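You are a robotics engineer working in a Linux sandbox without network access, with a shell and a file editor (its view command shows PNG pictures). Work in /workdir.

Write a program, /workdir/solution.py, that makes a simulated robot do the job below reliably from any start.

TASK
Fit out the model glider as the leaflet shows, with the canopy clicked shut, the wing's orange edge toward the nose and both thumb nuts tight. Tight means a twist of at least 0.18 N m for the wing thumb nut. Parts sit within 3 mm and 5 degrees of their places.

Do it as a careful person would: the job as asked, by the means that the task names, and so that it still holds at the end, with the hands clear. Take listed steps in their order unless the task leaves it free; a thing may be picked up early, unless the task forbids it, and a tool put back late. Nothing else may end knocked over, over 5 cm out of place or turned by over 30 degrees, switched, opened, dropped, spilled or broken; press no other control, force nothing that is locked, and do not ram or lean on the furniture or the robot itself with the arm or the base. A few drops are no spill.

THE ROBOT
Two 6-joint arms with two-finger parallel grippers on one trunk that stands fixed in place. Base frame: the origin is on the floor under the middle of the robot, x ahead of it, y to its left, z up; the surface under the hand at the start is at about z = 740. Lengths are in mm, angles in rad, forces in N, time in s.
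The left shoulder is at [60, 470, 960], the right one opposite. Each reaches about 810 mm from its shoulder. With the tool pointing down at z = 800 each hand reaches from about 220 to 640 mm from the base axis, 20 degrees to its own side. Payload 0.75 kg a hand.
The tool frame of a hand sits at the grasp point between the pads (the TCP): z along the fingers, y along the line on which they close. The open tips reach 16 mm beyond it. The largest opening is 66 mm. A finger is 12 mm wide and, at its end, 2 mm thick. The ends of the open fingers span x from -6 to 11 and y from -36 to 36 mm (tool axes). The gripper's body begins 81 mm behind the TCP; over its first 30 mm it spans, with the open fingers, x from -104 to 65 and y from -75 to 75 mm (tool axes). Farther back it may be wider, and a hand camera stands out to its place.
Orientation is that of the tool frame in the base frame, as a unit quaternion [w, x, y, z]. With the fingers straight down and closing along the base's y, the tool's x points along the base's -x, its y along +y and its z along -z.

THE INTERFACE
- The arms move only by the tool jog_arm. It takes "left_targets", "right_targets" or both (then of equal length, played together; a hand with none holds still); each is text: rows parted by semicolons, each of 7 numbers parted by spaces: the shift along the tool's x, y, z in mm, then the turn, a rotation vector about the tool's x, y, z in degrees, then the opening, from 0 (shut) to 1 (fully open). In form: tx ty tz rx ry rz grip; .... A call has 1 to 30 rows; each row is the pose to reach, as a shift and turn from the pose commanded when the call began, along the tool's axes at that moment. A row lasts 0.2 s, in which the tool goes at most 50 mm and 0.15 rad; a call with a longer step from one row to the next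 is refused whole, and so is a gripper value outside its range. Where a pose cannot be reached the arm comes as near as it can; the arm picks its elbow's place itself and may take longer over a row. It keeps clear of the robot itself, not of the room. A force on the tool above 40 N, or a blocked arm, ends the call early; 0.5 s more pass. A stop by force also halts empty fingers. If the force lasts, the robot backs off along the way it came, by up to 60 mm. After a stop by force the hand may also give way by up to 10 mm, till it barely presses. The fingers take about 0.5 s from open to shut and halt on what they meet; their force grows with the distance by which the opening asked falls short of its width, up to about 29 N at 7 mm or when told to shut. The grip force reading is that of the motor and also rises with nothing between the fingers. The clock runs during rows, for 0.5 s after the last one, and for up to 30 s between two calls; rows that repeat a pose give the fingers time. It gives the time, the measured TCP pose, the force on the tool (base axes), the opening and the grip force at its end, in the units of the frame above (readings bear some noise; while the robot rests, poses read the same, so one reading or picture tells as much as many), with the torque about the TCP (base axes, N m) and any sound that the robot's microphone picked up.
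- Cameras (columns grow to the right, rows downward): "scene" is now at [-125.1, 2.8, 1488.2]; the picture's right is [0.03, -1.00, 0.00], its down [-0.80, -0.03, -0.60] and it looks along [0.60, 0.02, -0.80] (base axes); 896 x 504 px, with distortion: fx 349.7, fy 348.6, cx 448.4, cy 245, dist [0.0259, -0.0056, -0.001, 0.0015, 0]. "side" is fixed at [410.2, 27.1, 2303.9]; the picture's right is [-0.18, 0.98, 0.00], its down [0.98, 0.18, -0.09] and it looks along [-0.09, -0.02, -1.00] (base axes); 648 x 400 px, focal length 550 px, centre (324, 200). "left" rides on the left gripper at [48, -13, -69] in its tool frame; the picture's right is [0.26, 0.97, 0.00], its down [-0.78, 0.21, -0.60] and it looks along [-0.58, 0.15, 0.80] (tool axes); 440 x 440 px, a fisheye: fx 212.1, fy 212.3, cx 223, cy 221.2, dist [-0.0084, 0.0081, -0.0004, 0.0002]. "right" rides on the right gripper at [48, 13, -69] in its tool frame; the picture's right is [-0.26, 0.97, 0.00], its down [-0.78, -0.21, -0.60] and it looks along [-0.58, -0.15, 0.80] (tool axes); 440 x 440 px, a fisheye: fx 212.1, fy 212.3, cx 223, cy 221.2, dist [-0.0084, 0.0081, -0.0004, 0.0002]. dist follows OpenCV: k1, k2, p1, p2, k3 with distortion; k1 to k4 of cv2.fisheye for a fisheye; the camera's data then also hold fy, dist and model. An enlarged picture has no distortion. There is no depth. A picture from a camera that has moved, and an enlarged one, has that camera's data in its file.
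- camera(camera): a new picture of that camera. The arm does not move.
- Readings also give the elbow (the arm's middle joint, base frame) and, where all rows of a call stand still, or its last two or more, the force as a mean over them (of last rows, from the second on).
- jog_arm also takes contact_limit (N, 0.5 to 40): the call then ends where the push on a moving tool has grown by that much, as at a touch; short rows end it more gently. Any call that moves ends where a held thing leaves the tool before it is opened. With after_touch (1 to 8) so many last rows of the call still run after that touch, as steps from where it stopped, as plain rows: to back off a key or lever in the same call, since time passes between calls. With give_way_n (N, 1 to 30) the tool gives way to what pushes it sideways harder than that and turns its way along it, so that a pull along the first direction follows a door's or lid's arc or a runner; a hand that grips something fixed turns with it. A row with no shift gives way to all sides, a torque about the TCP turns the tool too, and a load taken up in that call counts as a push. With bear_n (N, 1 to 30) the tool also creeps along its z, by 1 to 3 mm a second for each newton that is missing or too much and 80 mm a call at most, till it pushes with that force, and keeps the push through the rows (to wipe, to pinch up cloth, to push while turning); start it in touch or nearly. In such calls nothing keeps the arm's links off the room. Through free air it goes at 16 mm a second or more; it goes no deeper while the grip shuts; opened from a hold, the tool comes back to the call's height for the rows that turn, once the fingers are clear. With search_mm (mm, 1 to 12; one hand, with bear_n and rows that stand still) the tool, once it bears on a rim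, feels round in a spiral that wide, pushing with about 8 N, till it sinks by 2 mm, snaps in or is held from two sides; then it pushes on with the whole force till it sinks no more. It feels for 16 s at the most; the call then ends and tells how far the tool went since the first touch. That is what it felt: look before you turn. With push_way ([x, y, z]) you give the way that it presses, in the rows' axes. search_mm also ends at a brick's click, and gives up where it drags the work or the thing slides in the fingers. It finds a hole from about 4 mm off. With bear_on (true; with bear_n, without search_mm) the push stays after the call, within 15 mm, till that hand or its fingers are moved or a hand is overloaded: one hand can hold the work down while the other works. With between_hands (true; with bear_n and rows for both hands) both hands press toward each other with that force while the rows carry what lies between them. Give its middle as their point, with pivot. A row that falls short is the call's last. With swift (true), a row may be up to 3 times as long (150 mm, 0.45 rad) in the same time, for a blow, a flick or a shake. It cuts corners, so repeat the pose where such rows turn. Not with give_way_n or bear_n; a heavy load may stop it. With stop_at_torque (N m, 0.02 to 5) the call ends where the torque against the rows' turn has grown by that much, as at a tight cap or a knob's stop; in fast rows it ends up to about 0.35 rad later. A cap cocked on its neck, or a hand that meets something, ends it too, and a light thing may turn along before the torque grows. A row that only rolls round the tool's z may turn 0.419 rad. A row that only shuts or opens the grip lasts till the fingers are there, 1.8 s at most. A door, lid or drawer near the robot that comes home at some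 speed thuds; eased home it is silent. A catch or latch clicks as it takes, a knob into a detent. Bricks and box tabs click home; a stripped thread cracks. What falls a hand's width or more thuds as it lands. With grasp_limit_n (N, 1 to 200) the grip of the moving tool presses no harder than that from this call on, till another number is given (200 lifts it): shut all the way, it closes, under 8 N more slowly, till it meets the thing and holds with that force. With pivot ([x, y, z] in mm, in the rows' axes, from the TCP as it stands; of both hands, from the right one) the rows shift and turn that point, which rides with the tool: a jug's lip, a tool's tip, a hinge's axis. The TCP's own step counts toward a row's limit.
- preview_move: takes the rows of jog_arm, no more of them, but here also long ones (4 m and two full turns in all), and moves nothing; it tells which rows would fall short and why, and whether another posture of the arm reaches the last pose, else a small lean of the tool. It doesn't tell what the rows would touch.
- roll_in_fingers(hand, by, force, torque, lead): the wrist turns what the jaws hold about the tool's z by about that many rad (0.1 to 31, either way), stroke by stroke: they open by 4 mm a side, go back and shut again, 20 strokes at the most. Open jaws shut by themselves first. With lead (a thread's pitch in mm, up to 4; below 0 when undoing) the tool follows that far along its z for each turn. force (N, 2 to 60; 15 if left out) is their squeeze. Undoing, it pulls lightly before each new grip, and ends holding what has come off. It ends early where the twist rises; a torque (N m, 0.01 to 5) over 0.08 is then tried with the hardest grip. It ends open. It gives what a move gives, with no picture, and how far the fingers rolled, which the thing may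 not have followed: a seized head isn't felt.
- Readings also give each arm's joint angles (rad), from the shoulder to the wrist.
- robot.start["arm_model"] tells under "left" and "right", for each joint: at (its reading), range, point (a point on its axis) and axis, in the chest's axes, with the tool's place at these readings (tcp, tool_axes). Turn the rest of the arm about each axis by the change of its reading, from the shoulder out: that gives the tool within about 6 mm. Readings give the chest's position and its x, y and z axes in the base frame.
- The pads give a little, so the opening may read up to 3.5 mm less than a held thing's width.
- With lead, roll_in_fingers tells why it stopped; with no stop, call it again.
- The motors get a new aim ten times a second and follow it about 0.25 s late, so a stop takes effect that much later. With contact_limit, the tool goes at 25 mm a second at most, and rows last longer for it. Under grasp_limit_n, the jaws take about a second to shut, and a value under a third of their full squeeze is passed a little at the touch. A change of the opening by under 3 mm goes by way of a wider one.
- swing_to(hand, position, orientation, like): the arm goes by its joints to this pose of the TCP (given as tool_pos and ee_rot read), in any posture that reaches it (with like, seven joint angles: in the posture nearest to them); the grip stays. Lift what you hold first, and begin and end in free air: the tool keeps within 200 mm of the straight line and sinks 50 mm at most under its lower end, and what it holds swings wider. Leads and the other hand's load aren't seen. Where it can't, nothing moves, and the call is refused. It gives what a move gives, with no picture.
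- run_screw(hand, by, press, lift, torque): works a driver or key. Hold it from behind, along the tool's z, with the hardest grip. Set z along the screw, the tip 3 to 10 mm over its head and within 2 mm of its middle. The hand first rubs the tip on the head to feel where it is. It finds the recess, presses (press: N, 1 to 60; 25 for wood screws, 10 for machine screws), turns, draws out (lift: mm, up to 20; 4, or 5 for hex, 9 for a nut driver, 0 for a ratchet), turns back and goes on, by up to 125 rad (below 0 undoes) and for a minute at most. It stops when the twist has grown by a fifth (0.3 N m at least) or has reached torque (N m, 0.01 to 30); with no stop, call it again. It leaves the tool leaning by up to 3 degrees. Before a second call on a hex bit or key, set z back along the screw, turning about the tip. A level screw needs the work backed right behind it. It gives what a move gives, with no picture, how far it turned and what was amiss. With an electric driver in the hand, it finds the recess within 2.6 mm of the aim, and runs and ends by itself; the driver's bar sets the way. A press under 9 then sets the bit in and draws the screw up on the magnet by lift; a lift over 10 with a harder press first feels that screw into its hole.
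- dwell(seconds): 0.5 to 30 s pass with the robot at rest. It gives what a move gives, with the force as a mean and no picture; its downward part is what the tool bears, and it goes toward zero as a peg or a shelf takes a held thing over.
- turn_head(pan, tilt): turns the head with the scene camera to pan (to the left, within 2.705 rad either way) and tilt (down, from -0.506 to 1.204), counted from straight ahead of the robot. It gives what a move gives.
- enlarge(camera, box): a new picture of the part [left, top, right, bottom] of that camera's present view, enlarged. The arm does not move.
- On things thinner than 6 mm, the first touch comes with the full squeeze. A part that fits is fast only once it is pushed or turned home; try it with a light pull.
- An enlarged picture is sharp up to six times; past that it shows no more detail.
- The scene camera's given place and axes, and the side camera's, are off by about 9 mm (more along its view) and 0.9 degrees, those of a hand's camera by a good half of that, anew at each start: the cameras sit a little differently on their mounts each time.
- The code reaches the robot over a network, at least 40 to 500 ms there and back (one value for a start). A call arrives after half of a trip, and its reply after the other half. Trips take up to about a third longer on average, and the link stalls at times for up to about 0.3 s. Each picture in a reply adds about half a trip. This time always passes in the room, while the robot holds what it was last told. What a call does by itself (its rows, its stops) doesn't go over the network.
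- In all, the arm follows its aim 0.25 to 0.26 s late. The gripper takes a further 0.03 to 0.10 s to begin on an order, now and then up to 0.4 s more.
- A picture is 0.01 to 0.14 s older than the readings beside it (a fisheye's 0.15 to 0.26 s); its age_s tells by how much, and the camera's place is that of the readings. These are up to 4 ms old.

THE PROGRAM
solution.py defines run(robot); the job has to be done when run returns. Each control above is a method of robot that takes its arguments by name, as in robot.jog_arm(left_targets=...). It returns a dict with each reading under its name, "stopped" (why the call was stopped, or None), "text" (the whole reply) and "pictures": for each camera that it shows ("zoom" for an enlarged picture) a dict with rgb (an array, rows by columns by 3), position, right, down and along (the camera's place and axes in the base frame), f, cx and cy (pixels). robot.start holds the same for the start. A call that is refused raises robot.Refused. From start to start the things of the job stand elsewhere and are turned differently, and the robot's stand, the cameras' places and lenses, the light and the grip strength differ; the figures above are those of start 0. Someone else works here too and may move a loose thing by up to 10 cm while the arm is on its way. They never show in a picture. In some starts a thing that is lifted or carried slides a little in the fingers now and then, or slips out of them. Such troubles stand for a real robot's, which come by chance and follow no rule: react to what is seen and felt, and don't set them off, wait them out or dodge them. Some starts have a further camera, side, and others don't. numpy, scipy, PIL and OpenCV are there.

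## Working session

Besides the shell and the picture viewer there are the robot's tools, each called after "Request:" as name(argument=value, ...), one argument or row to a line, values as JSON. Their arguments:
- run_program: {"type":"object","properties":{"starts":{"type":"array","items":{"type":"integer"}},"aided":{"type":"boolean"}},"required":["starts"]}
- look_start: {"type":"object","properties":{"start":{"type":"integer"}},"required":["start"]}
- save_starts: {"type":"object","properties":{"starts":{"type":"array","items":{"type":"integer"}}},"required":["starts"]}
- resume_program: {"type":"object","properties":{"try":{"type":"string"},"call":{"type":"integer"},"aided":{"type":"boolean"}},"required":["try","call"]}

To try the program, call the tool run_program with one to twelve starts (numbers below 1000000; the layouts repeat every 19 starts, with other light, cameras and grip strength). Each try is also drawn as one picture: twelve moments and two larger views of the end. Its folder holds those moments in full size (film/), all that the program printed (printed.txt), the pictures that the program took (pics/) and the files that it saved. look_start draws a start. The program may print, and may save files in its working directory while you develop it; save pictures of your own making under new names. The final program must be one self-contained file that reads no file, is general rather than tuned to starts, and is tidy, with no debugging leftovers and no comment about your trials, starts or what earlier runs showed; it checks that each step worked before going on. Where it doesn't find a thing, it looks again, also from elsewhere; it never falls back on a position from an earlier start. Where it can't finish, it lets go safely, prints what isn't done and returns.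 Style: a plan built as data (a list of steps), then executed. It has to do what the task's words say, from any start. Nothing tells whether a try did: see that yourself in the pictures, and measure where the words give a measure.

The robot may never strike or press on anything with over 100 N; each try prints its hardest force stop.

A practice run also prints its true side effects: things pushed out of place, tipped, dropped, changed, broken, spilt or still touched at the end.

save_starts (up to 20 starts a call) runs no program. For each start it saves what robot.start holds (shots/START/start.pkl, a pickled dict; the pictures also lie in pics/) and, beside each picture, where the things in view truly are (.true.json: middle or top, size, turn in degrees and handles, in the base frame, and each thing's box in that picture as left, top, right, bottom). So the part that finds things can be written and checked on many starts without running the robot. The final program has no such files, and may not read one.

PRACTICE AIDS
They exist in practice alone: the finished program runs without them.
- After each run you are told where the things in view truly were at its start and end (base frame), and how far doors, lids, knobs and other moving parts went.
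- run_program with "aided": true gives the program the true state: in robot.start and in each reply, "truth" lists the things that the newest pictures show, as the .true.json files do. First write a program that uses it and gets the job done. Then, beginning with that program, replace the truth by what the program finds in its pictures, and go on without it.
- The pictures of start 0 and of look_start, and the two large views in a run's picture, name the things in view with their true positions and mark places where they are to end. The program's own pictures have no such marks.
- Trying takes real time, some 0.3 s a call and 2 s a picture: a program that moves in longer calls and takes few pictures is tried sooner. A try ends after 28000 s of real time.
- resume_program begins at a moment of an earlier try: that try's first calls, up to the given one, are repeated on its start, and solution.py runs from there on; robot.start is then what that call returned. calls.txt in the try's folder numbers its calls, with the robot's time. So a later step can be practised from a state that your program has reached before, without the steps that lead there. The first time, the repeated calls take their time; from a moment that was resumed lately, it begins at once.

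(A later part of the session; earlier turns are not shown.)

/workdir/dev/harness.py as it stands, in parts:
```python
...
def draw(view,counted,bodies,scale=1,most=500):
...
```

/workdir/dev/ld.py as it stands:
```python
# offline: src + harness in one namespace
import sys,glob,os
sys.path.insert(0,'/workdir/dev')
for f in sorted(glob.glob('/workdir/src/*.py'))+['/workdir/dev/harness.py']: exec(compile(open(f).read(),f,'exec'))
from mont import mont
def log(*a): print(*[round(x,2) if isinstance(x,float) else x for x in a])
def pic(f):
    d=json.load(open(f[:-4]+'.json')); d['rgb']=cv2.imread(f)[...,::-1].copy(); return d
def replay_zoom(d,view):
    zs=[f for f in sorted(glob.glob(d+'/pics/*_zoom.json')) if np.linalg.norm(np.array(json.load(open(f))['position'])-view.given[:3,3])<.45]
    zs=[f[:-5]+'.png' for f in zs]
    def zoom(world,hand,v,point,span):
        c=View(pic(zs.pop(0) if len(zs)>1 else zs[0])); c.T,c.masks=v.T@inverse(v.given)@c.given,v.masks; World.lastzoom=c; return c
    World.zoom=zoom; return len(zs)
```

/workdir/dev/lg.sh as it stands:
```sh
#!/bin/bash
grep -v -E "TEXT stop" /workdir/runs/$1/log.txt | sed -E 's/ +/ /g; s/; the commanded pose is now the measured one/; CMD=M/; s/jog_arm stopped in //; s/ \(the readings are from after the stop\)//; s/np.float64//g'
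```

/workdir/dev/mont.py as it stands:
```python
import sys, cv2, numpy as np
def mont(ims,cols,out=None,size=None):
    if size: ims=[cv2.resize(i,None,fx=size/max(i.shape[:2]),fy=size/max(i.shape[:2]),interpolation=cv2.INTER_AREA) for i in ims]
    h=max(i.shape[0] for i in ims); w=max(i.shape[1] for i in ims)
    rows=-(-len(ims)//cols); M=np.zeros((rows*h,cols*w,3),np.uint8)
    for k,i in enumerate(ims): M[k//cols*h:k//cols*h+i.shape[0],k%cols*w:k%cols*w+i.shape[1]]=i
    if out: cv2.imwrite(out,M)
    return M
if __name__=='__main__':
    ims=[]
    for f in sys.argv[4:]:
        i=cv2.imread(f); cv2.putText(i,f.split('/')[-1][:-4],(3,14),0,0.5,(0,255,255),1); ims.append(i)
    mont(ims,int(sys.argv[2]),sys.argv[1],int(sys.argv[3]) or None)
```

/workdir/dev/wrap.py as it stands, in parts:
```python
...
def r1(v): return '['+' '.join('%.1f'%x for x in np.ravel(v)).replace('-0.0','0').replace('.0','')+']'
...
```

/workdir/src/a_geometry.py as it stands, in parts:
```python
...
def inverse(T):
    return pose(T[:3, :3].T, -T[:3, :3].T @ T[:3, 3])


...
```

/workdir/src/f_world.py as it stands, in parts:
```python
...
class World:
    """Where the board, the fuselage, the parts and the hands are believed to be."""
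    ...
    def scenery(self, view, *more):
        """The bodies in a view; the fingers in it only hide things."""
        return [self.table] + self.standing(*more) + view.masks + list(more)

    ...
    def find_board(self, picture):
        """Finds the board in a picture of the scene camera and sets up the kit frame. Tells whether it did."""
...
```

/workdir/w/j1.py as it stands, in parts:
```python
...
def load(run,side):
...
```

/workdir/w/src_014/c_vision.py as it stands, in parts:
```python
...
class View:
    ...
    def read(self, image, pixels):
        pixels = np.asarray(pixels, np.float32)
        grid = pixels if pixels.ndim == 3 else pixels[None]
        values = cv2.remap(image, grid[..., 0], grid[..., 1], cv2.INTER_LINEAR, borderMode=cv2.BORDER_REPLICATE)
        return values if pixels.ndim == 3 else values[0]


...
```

View /workdir/w/m.png

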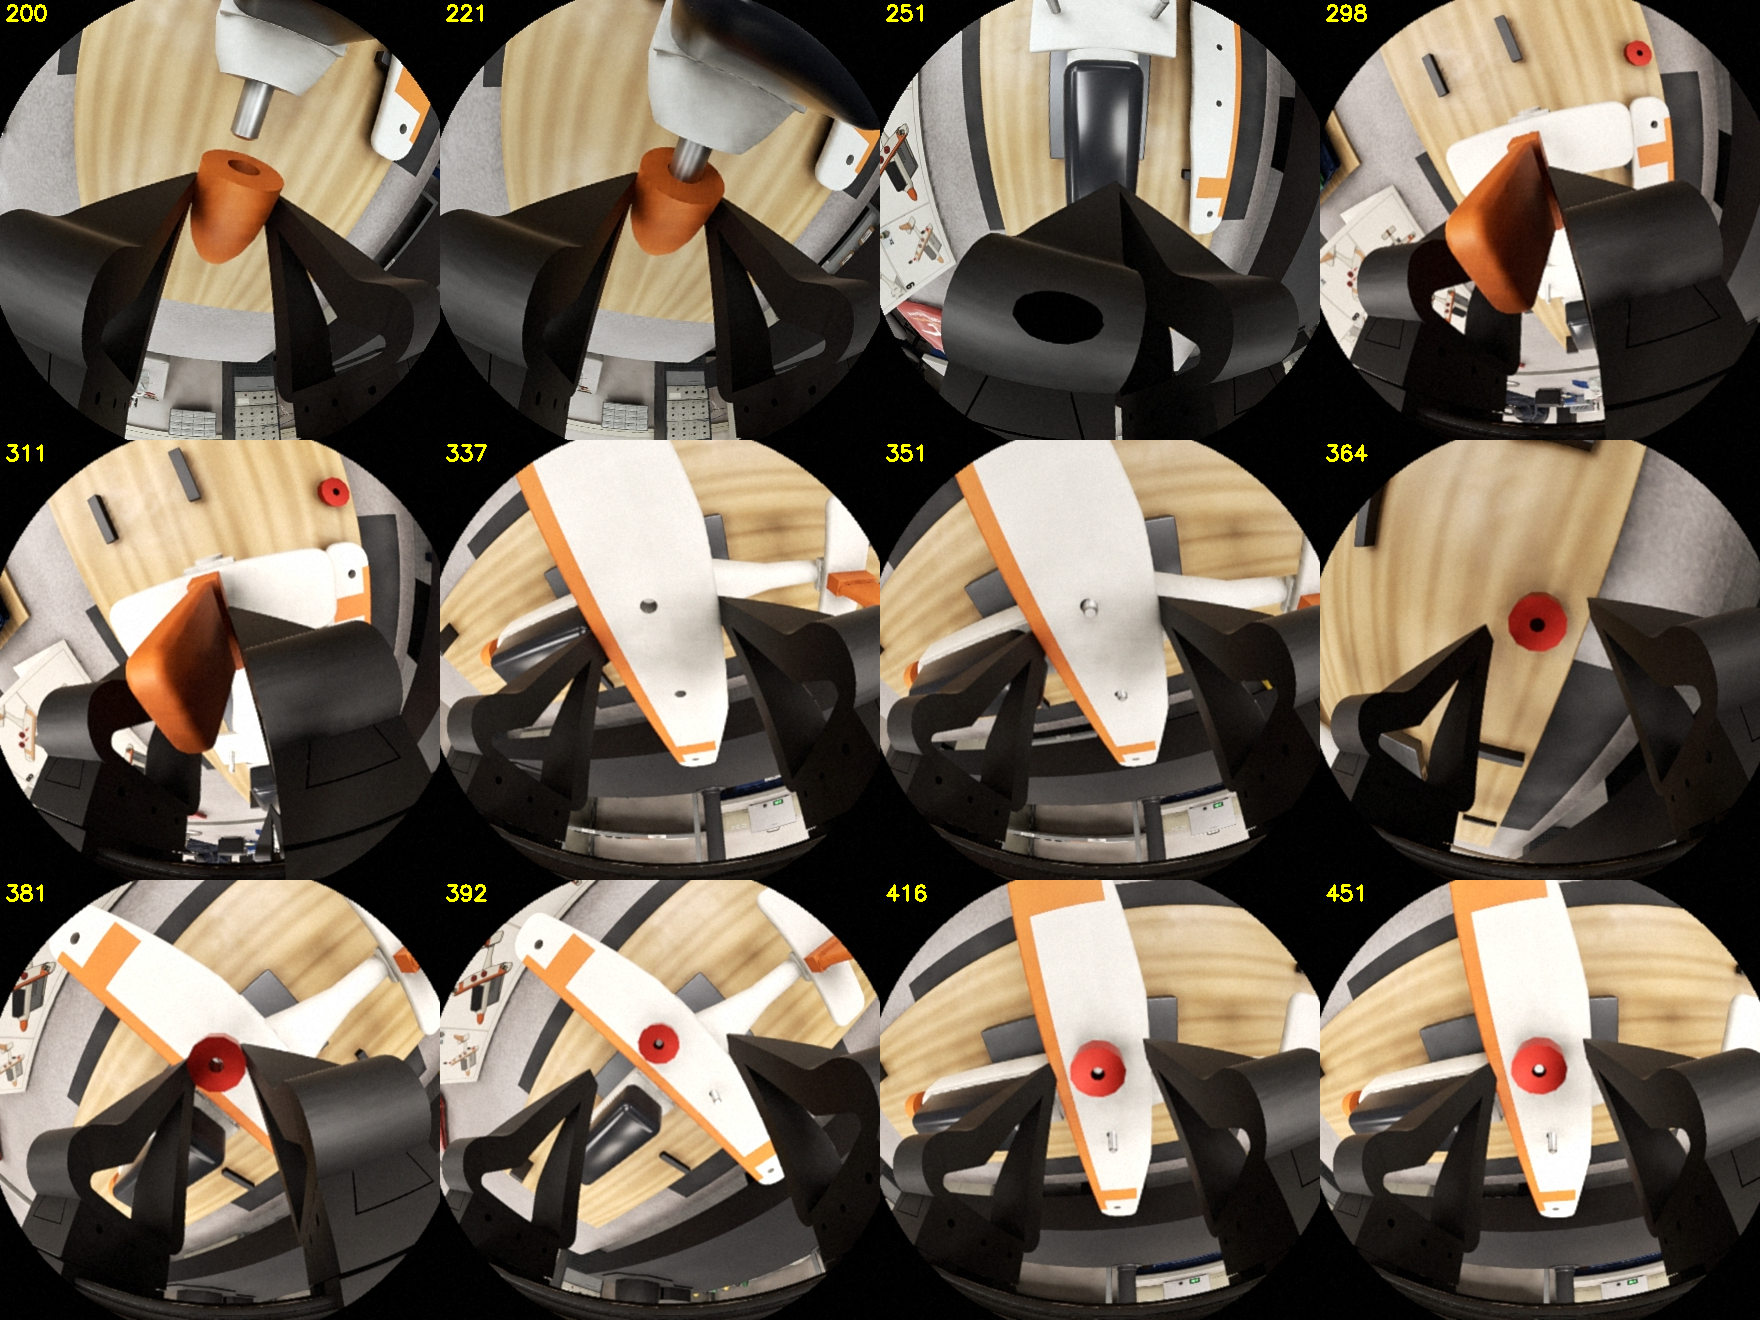

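```bash
cd /workdir; dev/lg.sh 014_start51 | awk -F'[][ ]' '$2>=150' | grep -v -E "creep" | cut -c1-200 | head -90
```

```text
[151 248] see l d [-0.1 0 0.1 0 0 0] fus [-0.2 -1.1 -0.2] sup None hold [-0.1 0.1 0.1 -0.3 0.3 0] 0.85
[151 248] look [1.6 -0.2 10.9] rot [-0.1 0.7 0.3] F [-1.9 1.2 1.2]
[155 255] line_up [-1 0.5 7.2] rot [-0.1 1.4 0] F [4.5 -4.5 -3.9]
[157 260] push l 4.0 [12.4 88.7 98] [-2.1 2.1 7.3]
[157 260] try_mouth [1.8 -2.8 7.3] rot [-0.8 0.8 0] F [-2.1 2.1 7.3]
[159 260] see l d [-0.1 0.1 -0.4 0 0 0] fus [-0.2 -1.2 -0.1] sup None hold [-0.1 0.3 0 1 0.1 0.3] 0.83
[159 260] look [2.8 -3.2 7.6] rot [0.2 0.8 0.3] F [-2.1 2.1 7.3]
[160 269] STOPPED row 3 (left hand): it sank and bears again, or is held from two sides; CMD=M
[160 269] TEXT the left tool went since the first touch: [-4.3, 3.9, -8.2]
[160 269] TEXT heard: snap
[160 269] feel_for_mouth [-1.4 0.3 -0.9] rot [-1.7 -0.5 0.3] F [0.9 -0.6 7.2]
[162 269] see l d [-0.1 0.1 0 0 0 0] fus [-0.2 -1.3 0.1] sup None hold [0 0.5 0.3 1.3 -0.1 0] 0.85
[162 269] look [-0.3 0.3 -0.4] rot [-0.2 -0.6 0.2] F [0.9 -0.6 7.2]
[163 272] push l 9.0 [8.9 91.8 89.8] [-0.6 2 9.5]
[165 272] see l d [0 0.1 0 0 0 0] fus [-0.1 -1.4 0.1] sup None hold [0.1 0 0 0 0 0] 0.84
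[165 272] look [-0.3 0.3 -0.4] rot [-0.1 -0.6 0.2] F [-0.6 2 9.5]
[166 275] push_home [-1.3 1.1 -0.7] rot [-0.1 -0.5 0.1] F [-9 7.3 -1.5]
[167 277] grip 62.9 63.0 [8.9 92.1 89.8]
[169 280] grip 66.0 66.0 [6 94.4 129.7]
[170 280] see l d [-0.2 0 0.4 0 0.1 0] fus [-0.6 -1.4 0] sup 0.68
[171 280] measure_seating canopy sup 0.84 out 0.0 beside 0.2 turned 1.1
[171 280] ===== push the nose onto its peg
[171 280] plan_route nose 0.18 left z [.01 -.26 -.97] w 32 stage None
[173 285] see l d [0 0.7 -0.1 0.1 0 -0.1] fus [-0.6 -1.4 0] sup None
[174 285] recognise nose [94.4 344.9 16.1] 0.34 [84.8 357.7 16.1] up[1.00 -.00 .00]
[175 285] recognise nose [80.4 369.1 0] 0.34 [84.8 357.7 16.1] up[1.00 -.00 .00]
[176 285] recognise nose [86.6 343.4 38.1] 0.27 [80.2 337.6 55] up[1.00 -.00 .00]
[176 285] confirm nose False None False 5s
[176 285] pick_up nose False gap 66.0 [2.1 -0.3 3.1] 5s
[178 293] see l d [0.3 -0.4 0.2 -0.1 0 0.1] fus [-0.6 -1.4 0] sup None
[180 296] see l d [0.2 0.3 0 0 0 0] fus [-0.6 -1.4 0.1] sup None
[181 296] recognise nose [80.1 351.4 0] 0.5 [83.3 346.6 16.1] up[1.00 -.00 .00]
[181 296] plan_route nose 0.18 left z [-.02 -.26 -.97] w 32 stage None
[183 300] see l d [0.1 0.5 0.5 0.1 0 0] fus [-0.6 -1.4 0.1] sup None
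[184 300] recognise nose [83.3 346.6 16.1] 0.35 [90.6 358.5 16.1] up[1.00 .00 .00]
[185 300] recognise nose [83.1 368.5 0] 0.35 [90.8 358.7 16.1] up[1.00 -.00 .00]
[186 300] recognise nose [87 342.2 38.5] 0.25 [95.5 346 54.7] up[1.00 .00 -.00]
[186 300] confirm nose False None False 5s
[186 300] pick_up nose False gap 66.0 [1.9 -0.1 3.5] 5s
[188 310] see l d [-0.6 -0.3 0 -0.1 0.2 0] fus [-0.6 -1.4 0.1] sup None
[190 313] see l d [0 -0.1 0.4 0.1 0 -0.1] fus [-0.5 -0.8 0] sup None
[191 313] recognise nose [100.7 413.6 0] 0.48 [96.7 378.5 16.1] up[1.00 .00 .00]
[191 313] plan_route nose 0.0 left z [.00 .00 -1.00] w 32 stage None
[193 318] see l d [0.1 0.3 0.1 0 0 0] fus [-0.5 -0.8 0] sup None
[194 318] recognise nose [96.7 378.5 16.1] 0.32 [87.1 356.2 16.1] up[1.00 .00 -.00]
[195 318] recognise nose [81.4 366.1 0] 0.34 [87.2 356.2 16.1] up[1.00 .00 -.00]
[196 318] recognise nose [86 342.3 37.5] 0.28 [80.5 338 55.1] up[1.00 .00 .00]
[196 318] confirm nose False None False 4s
[196 318] pick_up nose False gap 66.0 [1.2 -1.3 3.4] 5s
[198 328] see l d [0 -0.3 0 -0.1 0 0] fus [-0.5 -0.8 0] sup None
[199 328] recognise nose [97.7 351.6 0] 0.55 [96.3 346.2 16.1] up[1.00 .00 -.00]
[199 328] plan_route nose 0.18 left z [.01 -.26 -.97] w 32 stage None
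[201 335] see l d [-0.4 0.3 -0.2 0.1 0.1 0] fus [-0.5 -0.8 0] sup None
[202 335] recognise nose [96.3 346.2 16.1] 0.35 [87.6 357.9 16.1] up[1.00 -.00 -.00]
[203 335] recognise nose [79.4 370.2 0] 0.35 [87.6 357.9 16.1] up[1.00 -.00 -.00]
[204 335] recognise nose [88.7 343.8 39.1] 0.37 [87.2 357.9 16.1] up[1.00 -.00 -.00]
[204 335] confirm nose False None False 5s
[204 335] pick_up nose False gap 66.0 [1.4 -2.2 2.6] 5s
[206 344] see l d [0.2 -0.2 0.2 -0.1 0 0.1] fus [-0.5 -0.8 0] sup None
[207 344] recognise nose [86.1 334.6 0] 0.62 [87.9 332.1 16.1] up[1.00 .00 .00]
[207 344] plan_route nose None
[207 344] TROUBLE Trouble('no hand can bring the nose to its place')
[209 349] grip 66.0 66.0 [91.2 522.2 123.4]
[212 353] grip 66.0 66.0 [-49.5 -433.1 292.9]
[215 361] see r d [0.3 0 1 0.2 0.1 -0.1] fus [-1.1 1.2 0.1] sup 0.64
[215 361] plan_route nose None
[215 361] TROUBLE Trouble('no hand can bring the nose to its place')
[217 364] grip 66.0 66.0 [-47.7 515.5 295.6]
[219 367] grip 66.0 66.0 [8.7 -9.3 205.3]
[221 368] see r d [-0.2 -0.1 -0.1 0 0 0] fus [-1.1 1.3 0.1] sup 0.67
[221 368] plan_route nose None
[221 368] TROUBLE Trouble('no hand can bring the nose to its place')
[223 372] grip 66.0 66.0 [-47.8 515.5 295.4]
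[225 374] grip 66.0 66.0 [9.9 -8.7 210.9]
[227 376] see r d [0 -0.1 0.1 0 0 0] fus [-1.1 1 0.1] sup 0.66
[228 381] wall 800.6 635.82 108.8
```

```bash
cd /workdir; dev/lg.sh 014_start49 | awk -F'[][ ]' '$2>=675' | grep -v -E "creep" | cut -c1-200 | head -50; dev/lg.sh 014_start53 | head -20
```

```text
[675 1204] grip 66.0 65.7 [162.2 -27.8 127.9]
[678 1209] grip 66.0 66.0 [26.6 85.6 140.7]
[679 1209] see r d [0 0 -0.3 0 0 0] fus [2.9 -9 -8.3] sup 0.64
[680 1209] measure_seating sensor sup 0.58 out 0.8 beside 0.5 turned 0.4
[680 1209] ===== put the near wingtip sensor in
[680 1209] plan_route sensor 9.51 right z [.02 -.13 -.99] w 19.5 stage [-122.7 147.3 8.5][.00 1.00 .00]
[684 1226] see r d [-0.6 0.7 0.5 0.1 0.1 0.1] fus [2.9 -9 -8.3] sup 0.43
[685 1226] confirm sensor True [-62.9 -476.8 -3.5] up[.00 1.00 .00] 0.54
[688 1230] see r d [0.5 -0.4 0.2 -0.1 0 0.1] fus [2.9 -8.9 -8.4] sup None
[690 1233] grip 0.0 18.0 [-63.2 -473.1 -5.5]
[691 1234] pick_up sensor True gap 18.0 [-1.7 0.6 -6.3]
[693 1234] see r d [0 -0.1 0.1 0 0 0] fus [3 -8.9 -8.4] sup 0.47 hold [0.5 0.8 -0.3 -1.2 -0.2 0.1] 0.64
[694 1238] STOPPED row 8 (right hand): the held thing left the tool; CMD=M
[694 1238] TEXT heard: thud, thud, thud
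[694 1238] TROUBLE Trouble('the right hand was stopped on its way')
[696 1240] grip 66.0 66.0 [-48.6 567.3 296.8]
[698 1242] grip 12.0 12.1 [-21.5 -443.1 139.1]
[700 1246] see r d [-0.2 0 0 0 0.1 0] fus [2.6 -10 -8.5] sup 0.59
[702 1251] see r d [-0.1 0.4 0.4 -0.1 0.1 0] fus [2.6 -9.9 -8.5] sup None
[704 1254] see r d [-0.4 -0.3 0.1 -0.1 0.1 0.1] fus [2.6 -9.7 -8.4] sup None
[706 1257] see r d [0.2 0.4 -0.3 0.1 0 0] fus [2.5 -9.5 -8.4] sup 0.58
[707 1257] recognise sensor [225.4 -104.2 -12] 0.23 [235.5 -109.3 -3.5] up[.00 1.00 -.00]
[708 1257] recognise sensor [225.4 50.7 -12] 0.22 [222.4 45.6 -3.5] up[.00 1.00 .00]
[710 1266] see r d [0.1 0.1 -0.5 0 0 0] fus [2.5 -9.1 -8.5] sup 0.49
[712 1269] see r d [-0.1 0.5 0.3 0.1 0 0.1] fus [2.8 -9.5 -8.5] sup 0.56
[714 1272] see r d [0.1 0 0 0 0 0] fus [2.8 -9.6 -8.3] sup 0.55
[715 1272] recognise sensor [224.7 67.8 -12] 0.22 [209.6 48.3 6] up[.00 .00 1.00]
[716 1272] recognise sensor [215.1 -38.8 -12] 0.16 [223.3 -29.2 -3.5] up[.00 1.00 -.00]
[717 1272] recognise sensor [215.1 -87.2 -12] 0.11 [215.9 -106.2 -3.5] up[-.00 1.00 .00]
[719 1283] see r d [-0.1 0.1 0.1 0 -0.1 0] fus [3 -9.9 -8.2] sup 0.6
[721 1288] see r d [0.7 0.7 -0.4 0.2 -0.2 0.1] fus [3.2 -10.1 -8.4] sup 0.55
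[724 1299] see l d [-1.4 1 -0.5 0.2 0.3 -0.1] fus [3.4 -10.1 -8.5] sup None
[726 1303] see l d [-1.2 0 -0.8 0 0.2 0] fus [3.5 -10.1 -8.5] sup None
[727 1303] recognise sensor [226.6 171.6 -12] 0.24 [236.4 167.8 -3.5] up[.00 1.00 .00]
[729 1308] see l d [-0.2 0.1 -0.2 0 0 0] fus [3.5 -10.1 -8.5] sup None
[731 1311] see l d [-0.9 0.3 -0.1 0.1 0.2 0] fus [3.5 -10.1 -8.5] sup None
[734 1318] see r d [-0.4 0.4 0.6 0 0.1 -0.1] fus [3.5 -10.1 -8.5] sup None
[735 1318] recognise sensor [212.1 -175.5 -12] 0.17 [212.1 -187.7 -3.5] up[.00 1.00 .00]
[735 1318] recognise sensor [212.1 -149.2 -12] 0.17 [212.2 -159.1 -3.5] up[-.00 1.00 .00]
[737 1327] see r d [0 0 -0.8 0 0.1 0] fus [3.1 -9.7 -8.6] sup 0.54
[738 1327] recognise sensor [224.9 -101.4 -12] 0.17 [212.6 -105.8 -3.5] up[.00 1.00 -.00]
[740 1332] see r d [0 0.3 0.6 0.1 0 0] fus [3 -9.6 -8.6] sup 0.58
[741 1332] recognise sensor [118.2 212.8 0] 0.14 [138.5 184.7 8.1] up[.00 1.00 .00]
[742 1332] recognise sensor [-70.5 154 0] 0.05 [-54.9 131.1 8.5] up[.00 1.00 -.00]
[743 1332] recognise sensor [211.7 -170 -12] 0.14 [212.5 -180.6 -3.5] up[-.00 1.00 -.00]
[745 1345] see r d [0.1 0.2 -0.2 -0.1 -0.1 0] fus [3.1 -9.6 -8.6] sup 0.62
[746 1345] recognise sensor [76.8 -385 0] 0.08 [76.9 -366 8.5] up[.00 1.00 -.00]
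[747 1345] recognise sensor [226.6 -112.2 -12] 0.2 [241.5 -117.3 -3.5] up[-.00 1.00 -.00]
[747 1345] recognise sensor [76.8 -357.2 0] 0.08 [76.9 -366 8.5] up[.00 1.00 -.00]
[749 1354] see r d [0 0.3 -0.3 0.1 0 -0.1] fus [2.6 -9.7 -8.1] sup 0.58
[0 0] ===== find the kit
[8 9] TROUBLE Trouble("the kit's board isn't in sight")
[16 20] TROUBLE Trouble("the kit's board isn't in sight")
[24 30] TROUBLE Trouble("the kit's board isn't in sight")
[24 30] TROUBLE Traceback (most recent call last):
 File "solution.py", line 2554, in attempt
 try: skill(world,*a)
 ~~~~~^^^^^^^^^^
 File "solution.py", line 2348, in withdraw
 park(world, hand)
 ~~~~^^^^^^^^^^^^^
 File "solution.py", line 1495, in park
 travel(world, hand, hand.calibration.hand(PARK))
 ^^^^^^^^^^^^^^^^^^^^^
AttributeError: 'NoneType' object has no attribute 'hand'

[24 30] wall 75.51 51.81 10.35
```

```bash
cd /workdir; python3 dev/mont.py w/m.png 4 450 runs/014_start51/ck/017[4-6]_rec_nose.jpg runs/014_start51/ck/0181_rec_nose.jpg runs/014_start51/ck/018[4-6]_rec_nose.jpg runs/014_start51/ck/0207_rec_nose.jpg runs/014_start49/ck/068*_con_sensor.jpg runs/014_start49/pics/$(ls runs/014_start49/pics | grep -E "zoom.png" | awk '{print}' | tail -1) ; ls runs/014_start53/pics | head -8; ls runs/014_start49/pics | wc -l; dev/lg.sh 014_start51 | grep -E "nose" | head -5
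```

```text
000_left.json
000_left.png
000_right.json
000_right.png
000_scene.json
000_scene.png
000_side.json
000_side.png
626
[14 24] recognise nose [91.6 348.4 0] 0.58 [94.4 344.9 16.1] up[1.00 -.00 .00]
[171 280] ===== push the nose onto its peg
[171 280] plan_route nose 0.18 left z [.01 -.26 -.97] w 32 stage None
[174 285] recognise nose [94.4 344.9 16.1] 0.34 [84.8 357.7 16.1] up[1.00 -.00 .00]
[175 285] recognise nose [80.4 369.1 0] 0.34 [84.8 357.7 16.1] up[1.00 -.00 .00]
```

View /workdir/w/m.png

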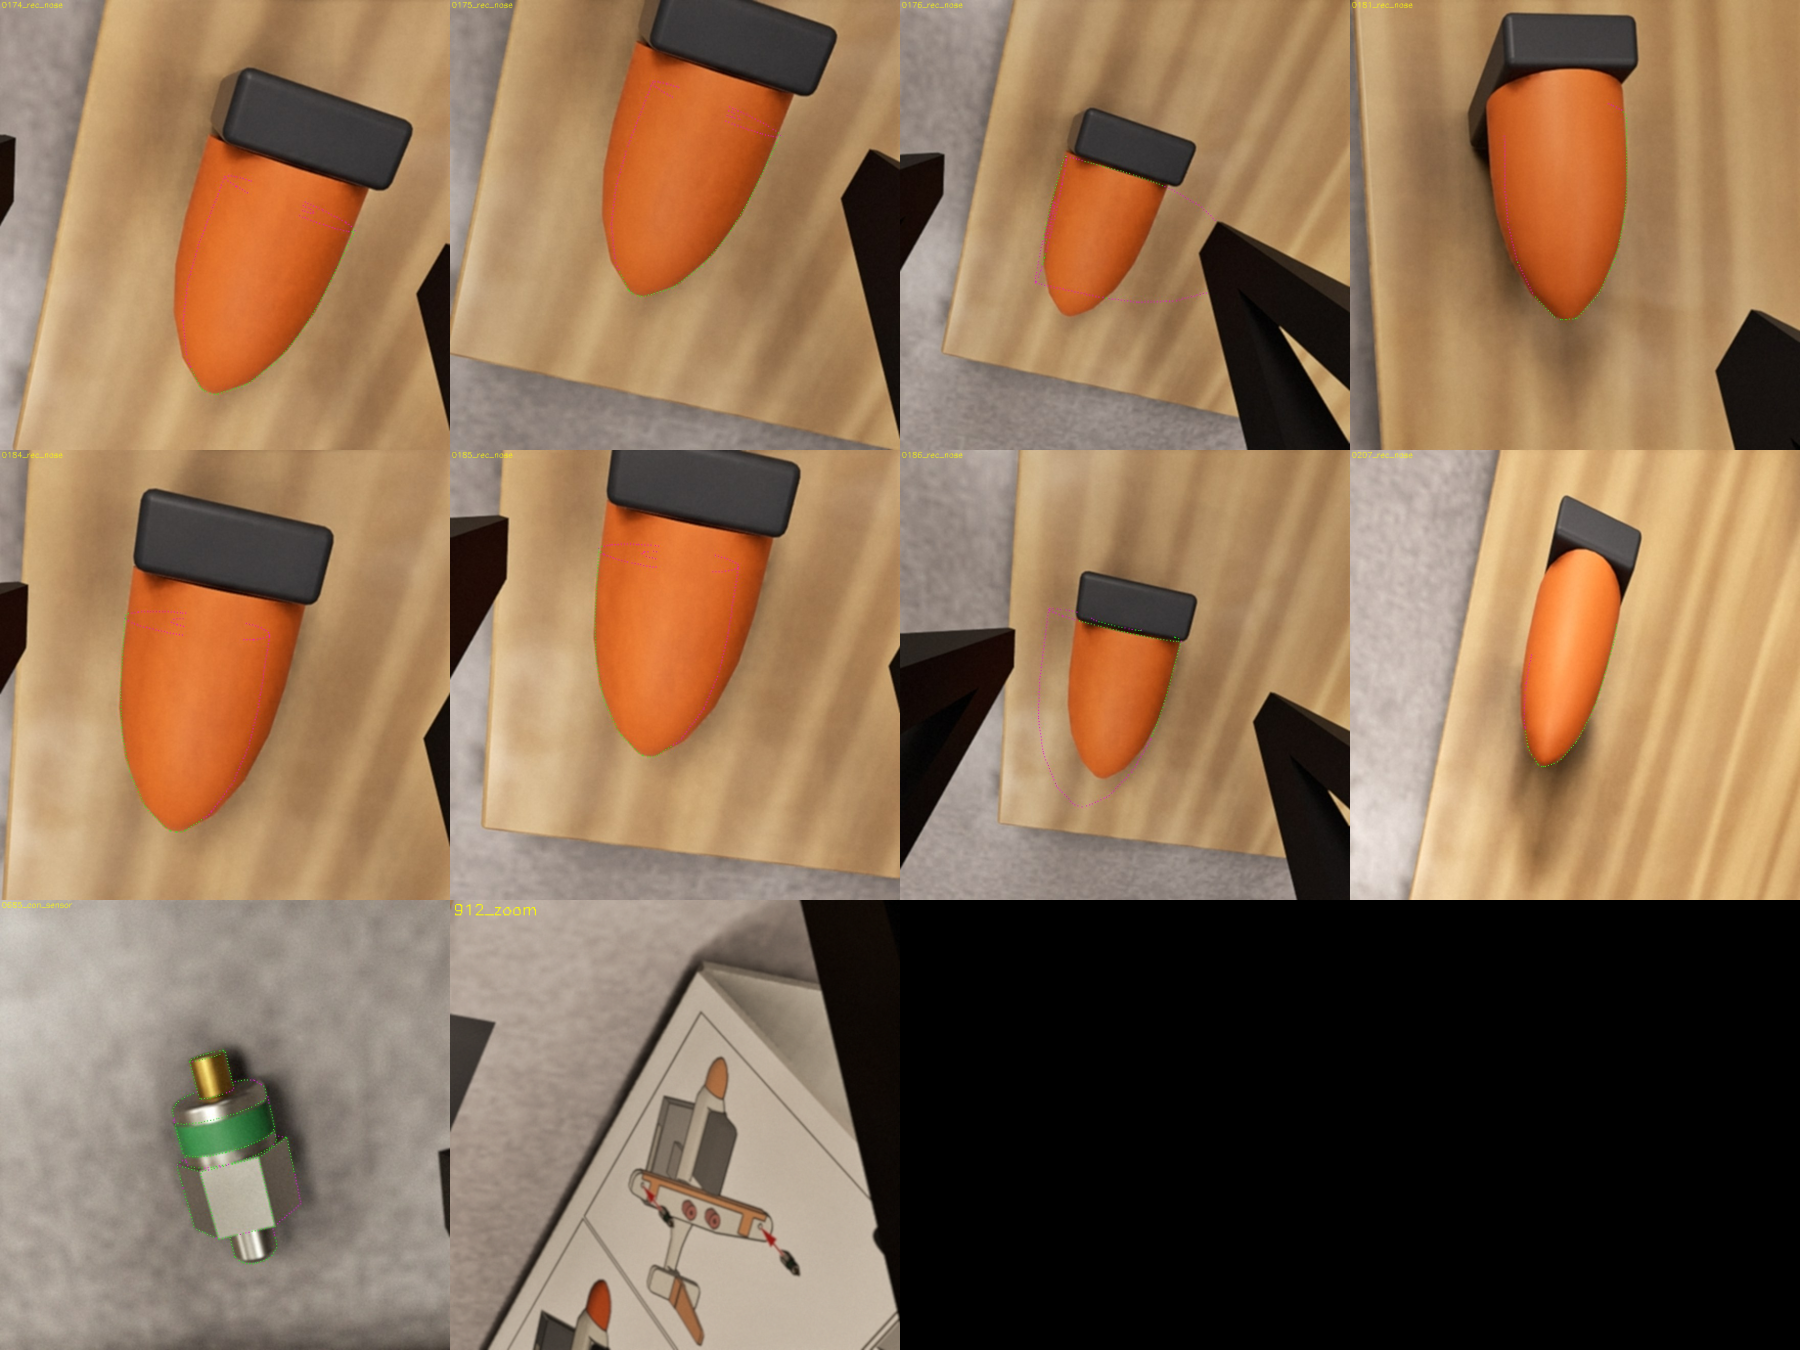

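```bash
cd /workdir; grep -H -E "left the tool|slipped" runs/01[0-4]_*/log.txt | cut -c1-170; grep -H "thud" runs/01[0-4]_*/log.txt | cut -c1-120; python3 dev/mont.py w/m.png 2 896 runs/014_start53/pics/000_scene.png runs/014_start53/pics/00[24]_scene.png runs/014_start53/pics/008_scene.png
```

```text
runs/013_start7/log.txt:[370 723] STOPPED jog_arm stopped in row 3 (right hand): the held thing left the tool; the commanded pose is now the measured one
runs/013_start7/log.txt:[370 723] step tz 0.001 T [.08 .05 .00] F [-2.7 -3.4 3.7] roll -0.922 p [-34.1 -21.6 93.8] gap 0.0 stopped in row 3 (right hand): the held thing l
runs/013_start7/log.txt:[402 769] STOPPED jog_arm stopped in row 3 (right hand): the held thing left the tool; the commanded pose is now the measured one
runs/013_start7/log.txt:[402 769] step tz -0.088 T [.11 .03 -.09] F [-1.9 -3.5 2.9] roll -0.785 p [-47.9 -10.4 93.7] gap 0.0 stopped in row 3 (right hand): the held thing
runs/013_start7/log.txt:[429 807] STOPPED jog_arm stopped in row 3 (right hand): the held thing left the tool; the commanded pose is now the measured one
runs/013_start7/log.txt:[429 807] step tz 0.031 T [.06 .03 .03] F [0.2 -2.3 3.4] roll -0.750 p [-46.8 -3.7 94.1] gap 0.0 stopped in row 3 (right hand): the held thing lef
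runs/013_start7/log.txt:[460 848] STOPPED jog_arm stopped in row 3 (right hand): the held thing left the tool; the commanded pose is now the measured one
runs/013_start7/log.txt:[460 848] step tz -0.012 T [-.01 .10 -.01] F [-1.6 -3.7 1.3] roll -0.726 p [-47.5 8.3 94.7] gap 0.0 stopped in row 3 (right hand): the held thing 
runs/013_start7/log.txt:[488 884] STOPPED jog_arm stopped in row 2 (right hand): the held thing left the tool; the commanded pose is now the measured one
runs/013_start7/log.txt:[488 884] step tz -0.112 T [-.01 .08 -.11] F [-1.9 -2.7 -0.2] roll -0.735 p [-48.2 18.9 94.1] gap 0.0 stopped in row 2 (right hand): the held thin
runs/013_start7/log.txt:[516 921] STOPPED jog_arm stopped in row 3 (right hand): the held thing left the tool; the commanded pose is now the measured one
runs/013_start7/log.txt:[516 921] step tz -0.056 T [.14 .00 -.06] F [-2.4 -5.3 0] roll -0.663 p [-50.6 28 95.1] gap 0.0 stopped in row 3 (right hand): the held thing left
runs/013_start7/log.txt:[544 958] STOPPED jog_arm stopped in row 3 (right hand): the held thing left the tool; the commanded pose is now the measured one
runs/013_start7/log.txt:[544 958] step tz 0.024 T [.15 -.02 .02] F [-1.7 -4.8 1.3] roll -0.557 p [-52.4 37.1 95.6] gap 0.0 stopped in row 3 (right hand): the held thing l
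runs/013_start7/log.txt:[577 1001] STOPPED jog_arm stopped in row 3 (right hand): the held thing left the tool; the commanded pose is now the measured one
runs/013_start7/log.txt:[577 1001] step tz -0.018 T [.03 -.08 -.02] F [-8.8 -12.4 1.7] roll -0.161 p [-63.4 50.7 94.4] gap 0.0 stopped in row 3 (right hand): the held thi
runs/014_start38/log.txt:[492 893] STOPPED jog_arm stopped in row 4 (right hand): the held thing left the tool; the commanded pose is now the measured one
runs/014_start38/log.txt:[500 905] STOPPED jog_arm stopped in row 9 (right hand): the held thing left the tool; the commanded pose is now the measured one
runs/014_start38/log.txt:[508 916] STOPPED jog_arm stopped in row 8 (right hand): the held thing left the tool; the commanded pose is now the measured one
runs/014_start43/log.txt:[339 602] STOPPED jog_arm stopped in row 1 (right hand): the held thing left the tool; the commanded pose is now the measured one
runs/014_start49/log.txt:[694 1238] STOPPED jog_arm stopped in row 8 (right hand): the held thing left the tool; the commanded pose is now the measured one
runs/014_start52/log.txt:[471 805] STOPPED jog_arm stopped in row 30 (left hand): the held thing left the tool; the commanded pose is now the measured one
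runs/013_start1/log.txt:[439 875] TEXT heard: thud
runs/013_start11/log.txt:[139 247] TEXT heard: thud
runs/013_start11/log.txt:[216 374] TEXT heard: thud
runs/014_start49/log.txt:[694 1238] TEXT heard: thud, thud, thud
```

View /workdir/w/m.png

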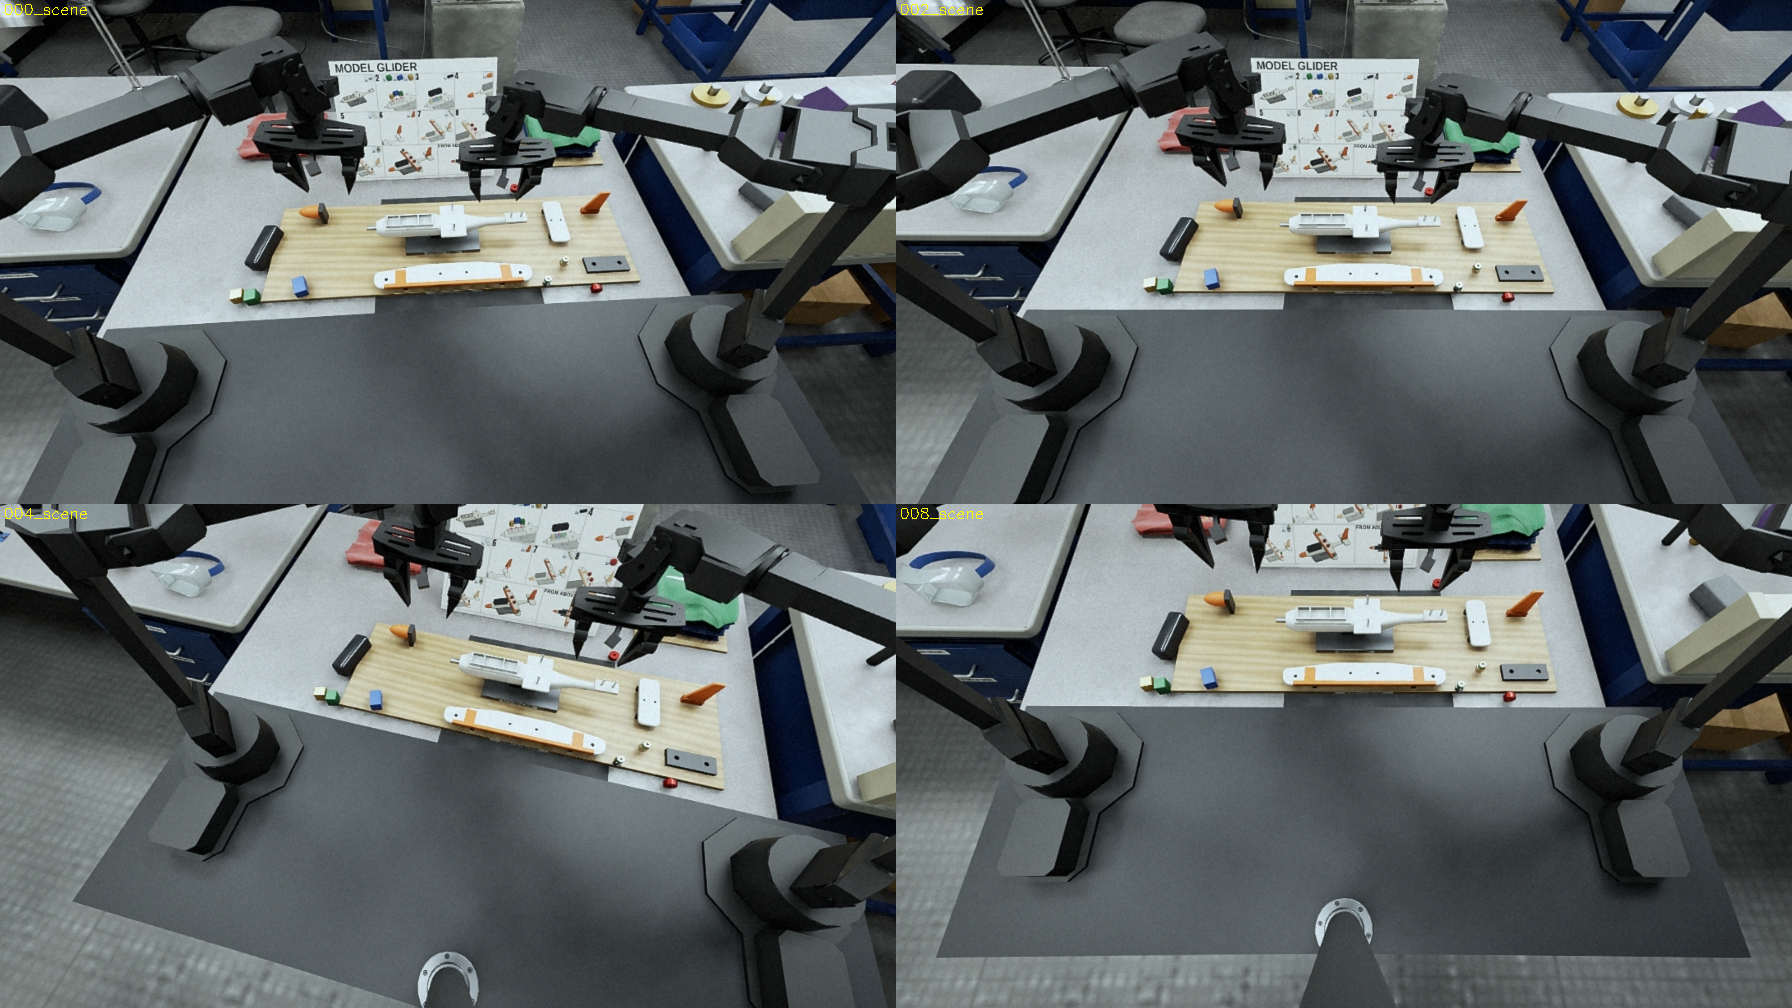

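```bash
cd /workdir; ls shots | tr '\n' ' '; cat > w/q2.py <<'E'
exec(open('/workdir/dev/ld.py').read())
class R:
    def __init__(s,st): s.start=st
st=pickle.load(open('/workdir/shots/15/start.pkl','rb'))
ims=[]
_sup=World.support
def sup(w,b,v):
    r=_sup(w,b,v); print('support',r, r1(inverse(v.T@inverse(v.given))[:3,3]) if 0 else (v.given@inverse(v.T))[:3,3]); ims.append(draw(v,[w.board,w.fuselage],w.scenery(v),2)[200:700,400:1400]); return r
World.support=sup
for n in ('000','002','004','008'):
    w=World(R(st)); print(w.find_board(pic(f'/workdir/runs/014_start53/pics/{n}_scene.png')))
mont(ims,2,'/workdir/w/m.png')
E
python3 w/q2.py
```

```text
0 1 10 11 12 13 14 15 16 17 18 2 3 4 5 6 7 8 9 support 0.2795362947642531 [402.67  85.89 762.21]
False
support 0.2572810577167654 [402.7  127.53 762.85]
False
support 0.2770339197873875 [407.26 108.5  760.66]
False
support 0.0789289547017264 [400.57 -10.89 754.62]
False
```

View /workdir/w/m.png

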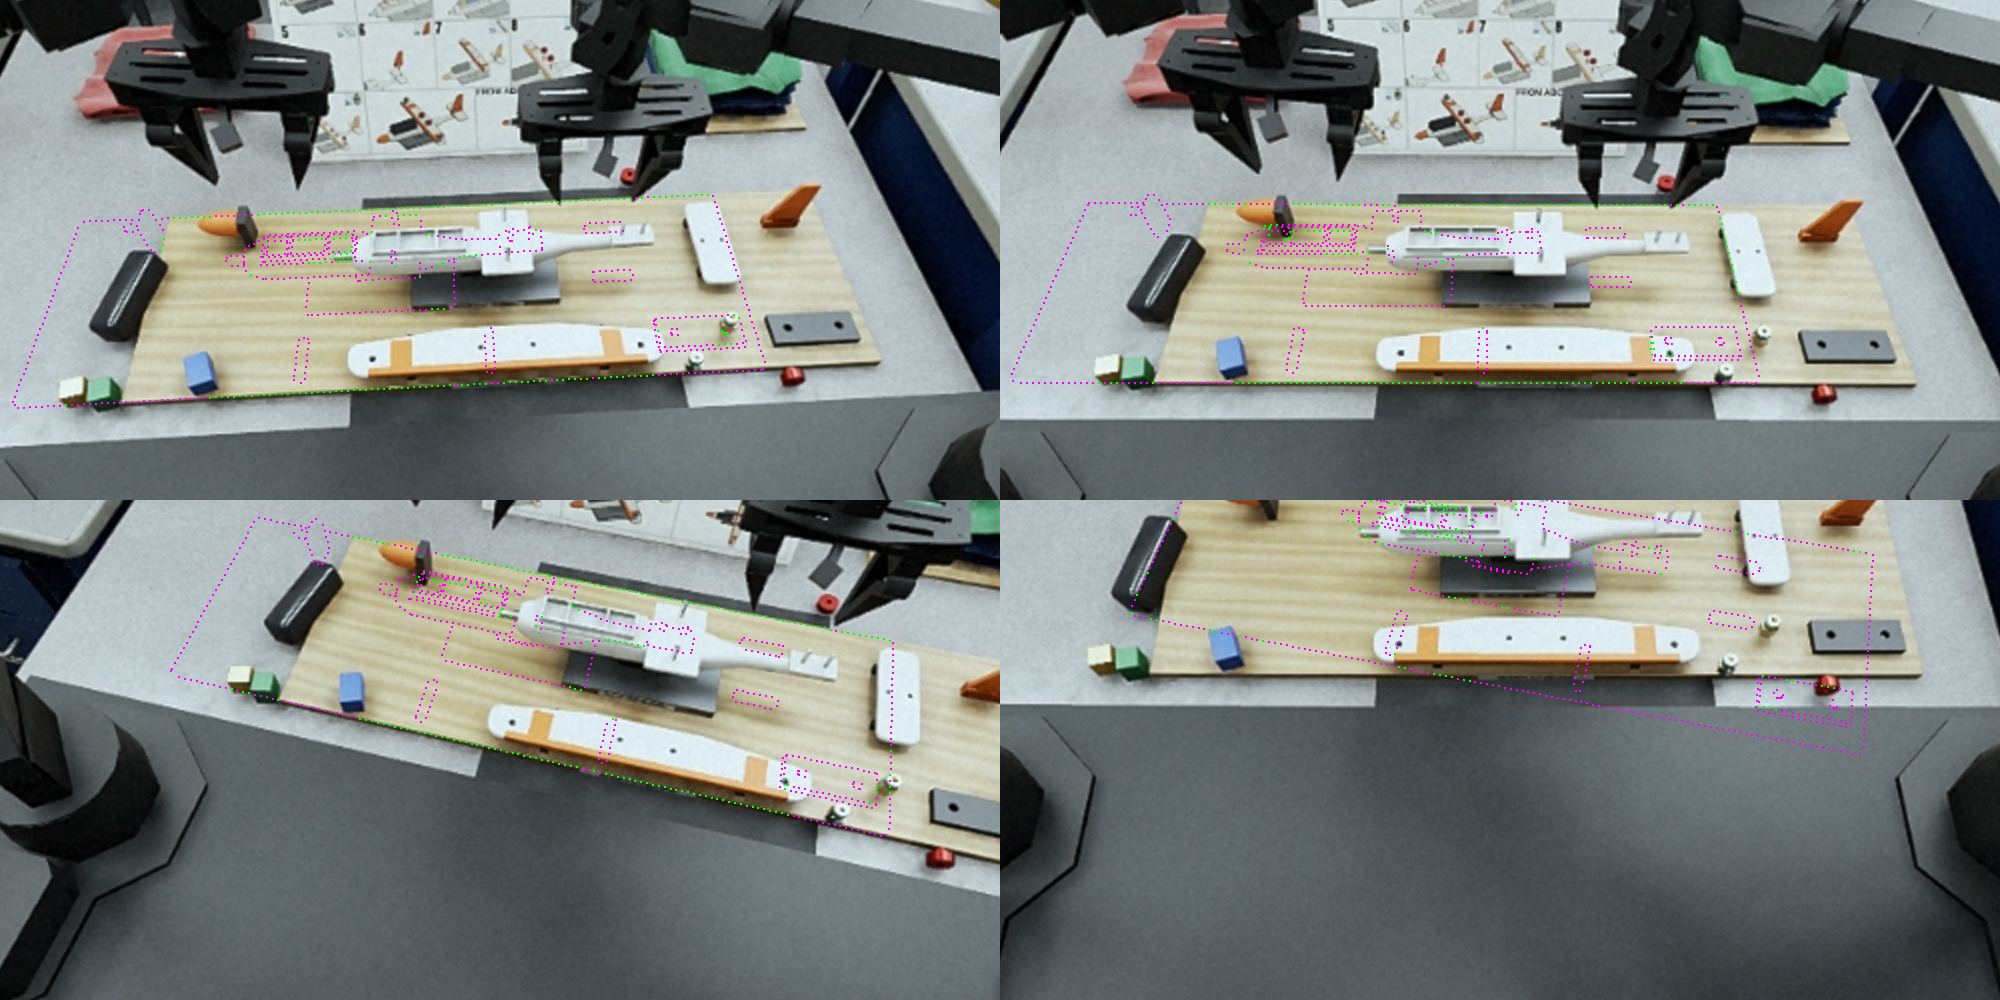

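Request:
save_starts(
  starts=[100,101,102,103,104,105,106,107,108,109,110,111,112,113,114,115,116,117,118,119],
)

```text
shots/100: start.pkl, pics/000_scene.true.json, pics/000_right.true.json, pics/000_left.true.json, pics/000_side.true.json
shots/101: start.pkl, pics/000_scene.true.json, pics/000_right.true.json, pics/000_left.true.json, pics/000_side.true.json
shots/102: start.pkl, pics/000_scene.true.json, pics/000_right.true.json, pics/000_left.true.json, pics/000_side.true.json
shots/103: start.pkl, pics/000_scene.true.json, pics/000_right.true.json, pics/000_left.true.json, pics/000_side.true.json
shots/104: start.pkl, pics/000_scene.true.json, pics/000_right.true.json, pics/000_left.true.json, pics/000_side.true.json
shots/105: start.pkl, pics/000_scene.true.json, pics/000_right.true.json, pics/000_left.true.json, pics/000_side.true.json
shots/106: start.pkl, pics/000_scene.true.json, pics/000_right.true.json, pics/000_left.true.json, pics/000_side.true.json
shots/107: start.pkl, pics/000_scene.true.json, pics/000_right.true.json, pics/000_left.true.json, pics/000_side.true.json
shots/108: start.pkl, pics/000_scene.true.json, pics/000_right.true.json, pics/000_left.true.json, pics/000_side.true.json
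shots/109: start.pkl, pics/000_scene.true.json, pics/000_right.true.json, pics/000_left.true.json, pics/000_side.true.json
shots/110: start.pkl, pics/000_scene.true.json, pics/000_right.true.json, pics/000_left.true.json, pics/000_side.true.json
shots/111: start.pkl, pics/000_scene.true.json, pics/000_right.true.json, pics/000_left.true.json, pics/000_side.true.json
shots/112: start.pkl, pics/000_scene.true.json, pics/000_right.true.json, pics/000_left.true.json, pics/000_side.true.json
shots/113: start.pkl, pics/000_scene.true.json, pics/000_right.true.json, pics/000_left.true.json, pics/000_side.true.json
shots/114: start.pkl, pics/000_scene.true.json, pics/000_right.true.json, pics/000_left.true.json, pics/000_side.true.json
shots/115: start.pkl, pics/000_scene.true.json, pics/000_right.true.json, pics/000_left.true.json, pics/000_side.true.json
shots/116: start.pkl, pics/000_scene.true.json, pics/000_right.true.json, pics/000_left.true.json, pics/000_side.true.json
shots/117: start.pkl, pics/000_scene.true.json, pics/000_right.true.json, pics/000_left.true.json, pics/000_side.true.json
shots/118: start.pkl, pics/000_scene.true.json, pics/000_right.true.json, pics/000_left.true.json, pics/000_side.true.json
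shots/119: start.pkl, pics/000_scene.true.json, pics/000_right.true.json, pics/000_left.true.json, pics/000_side.true.json
```

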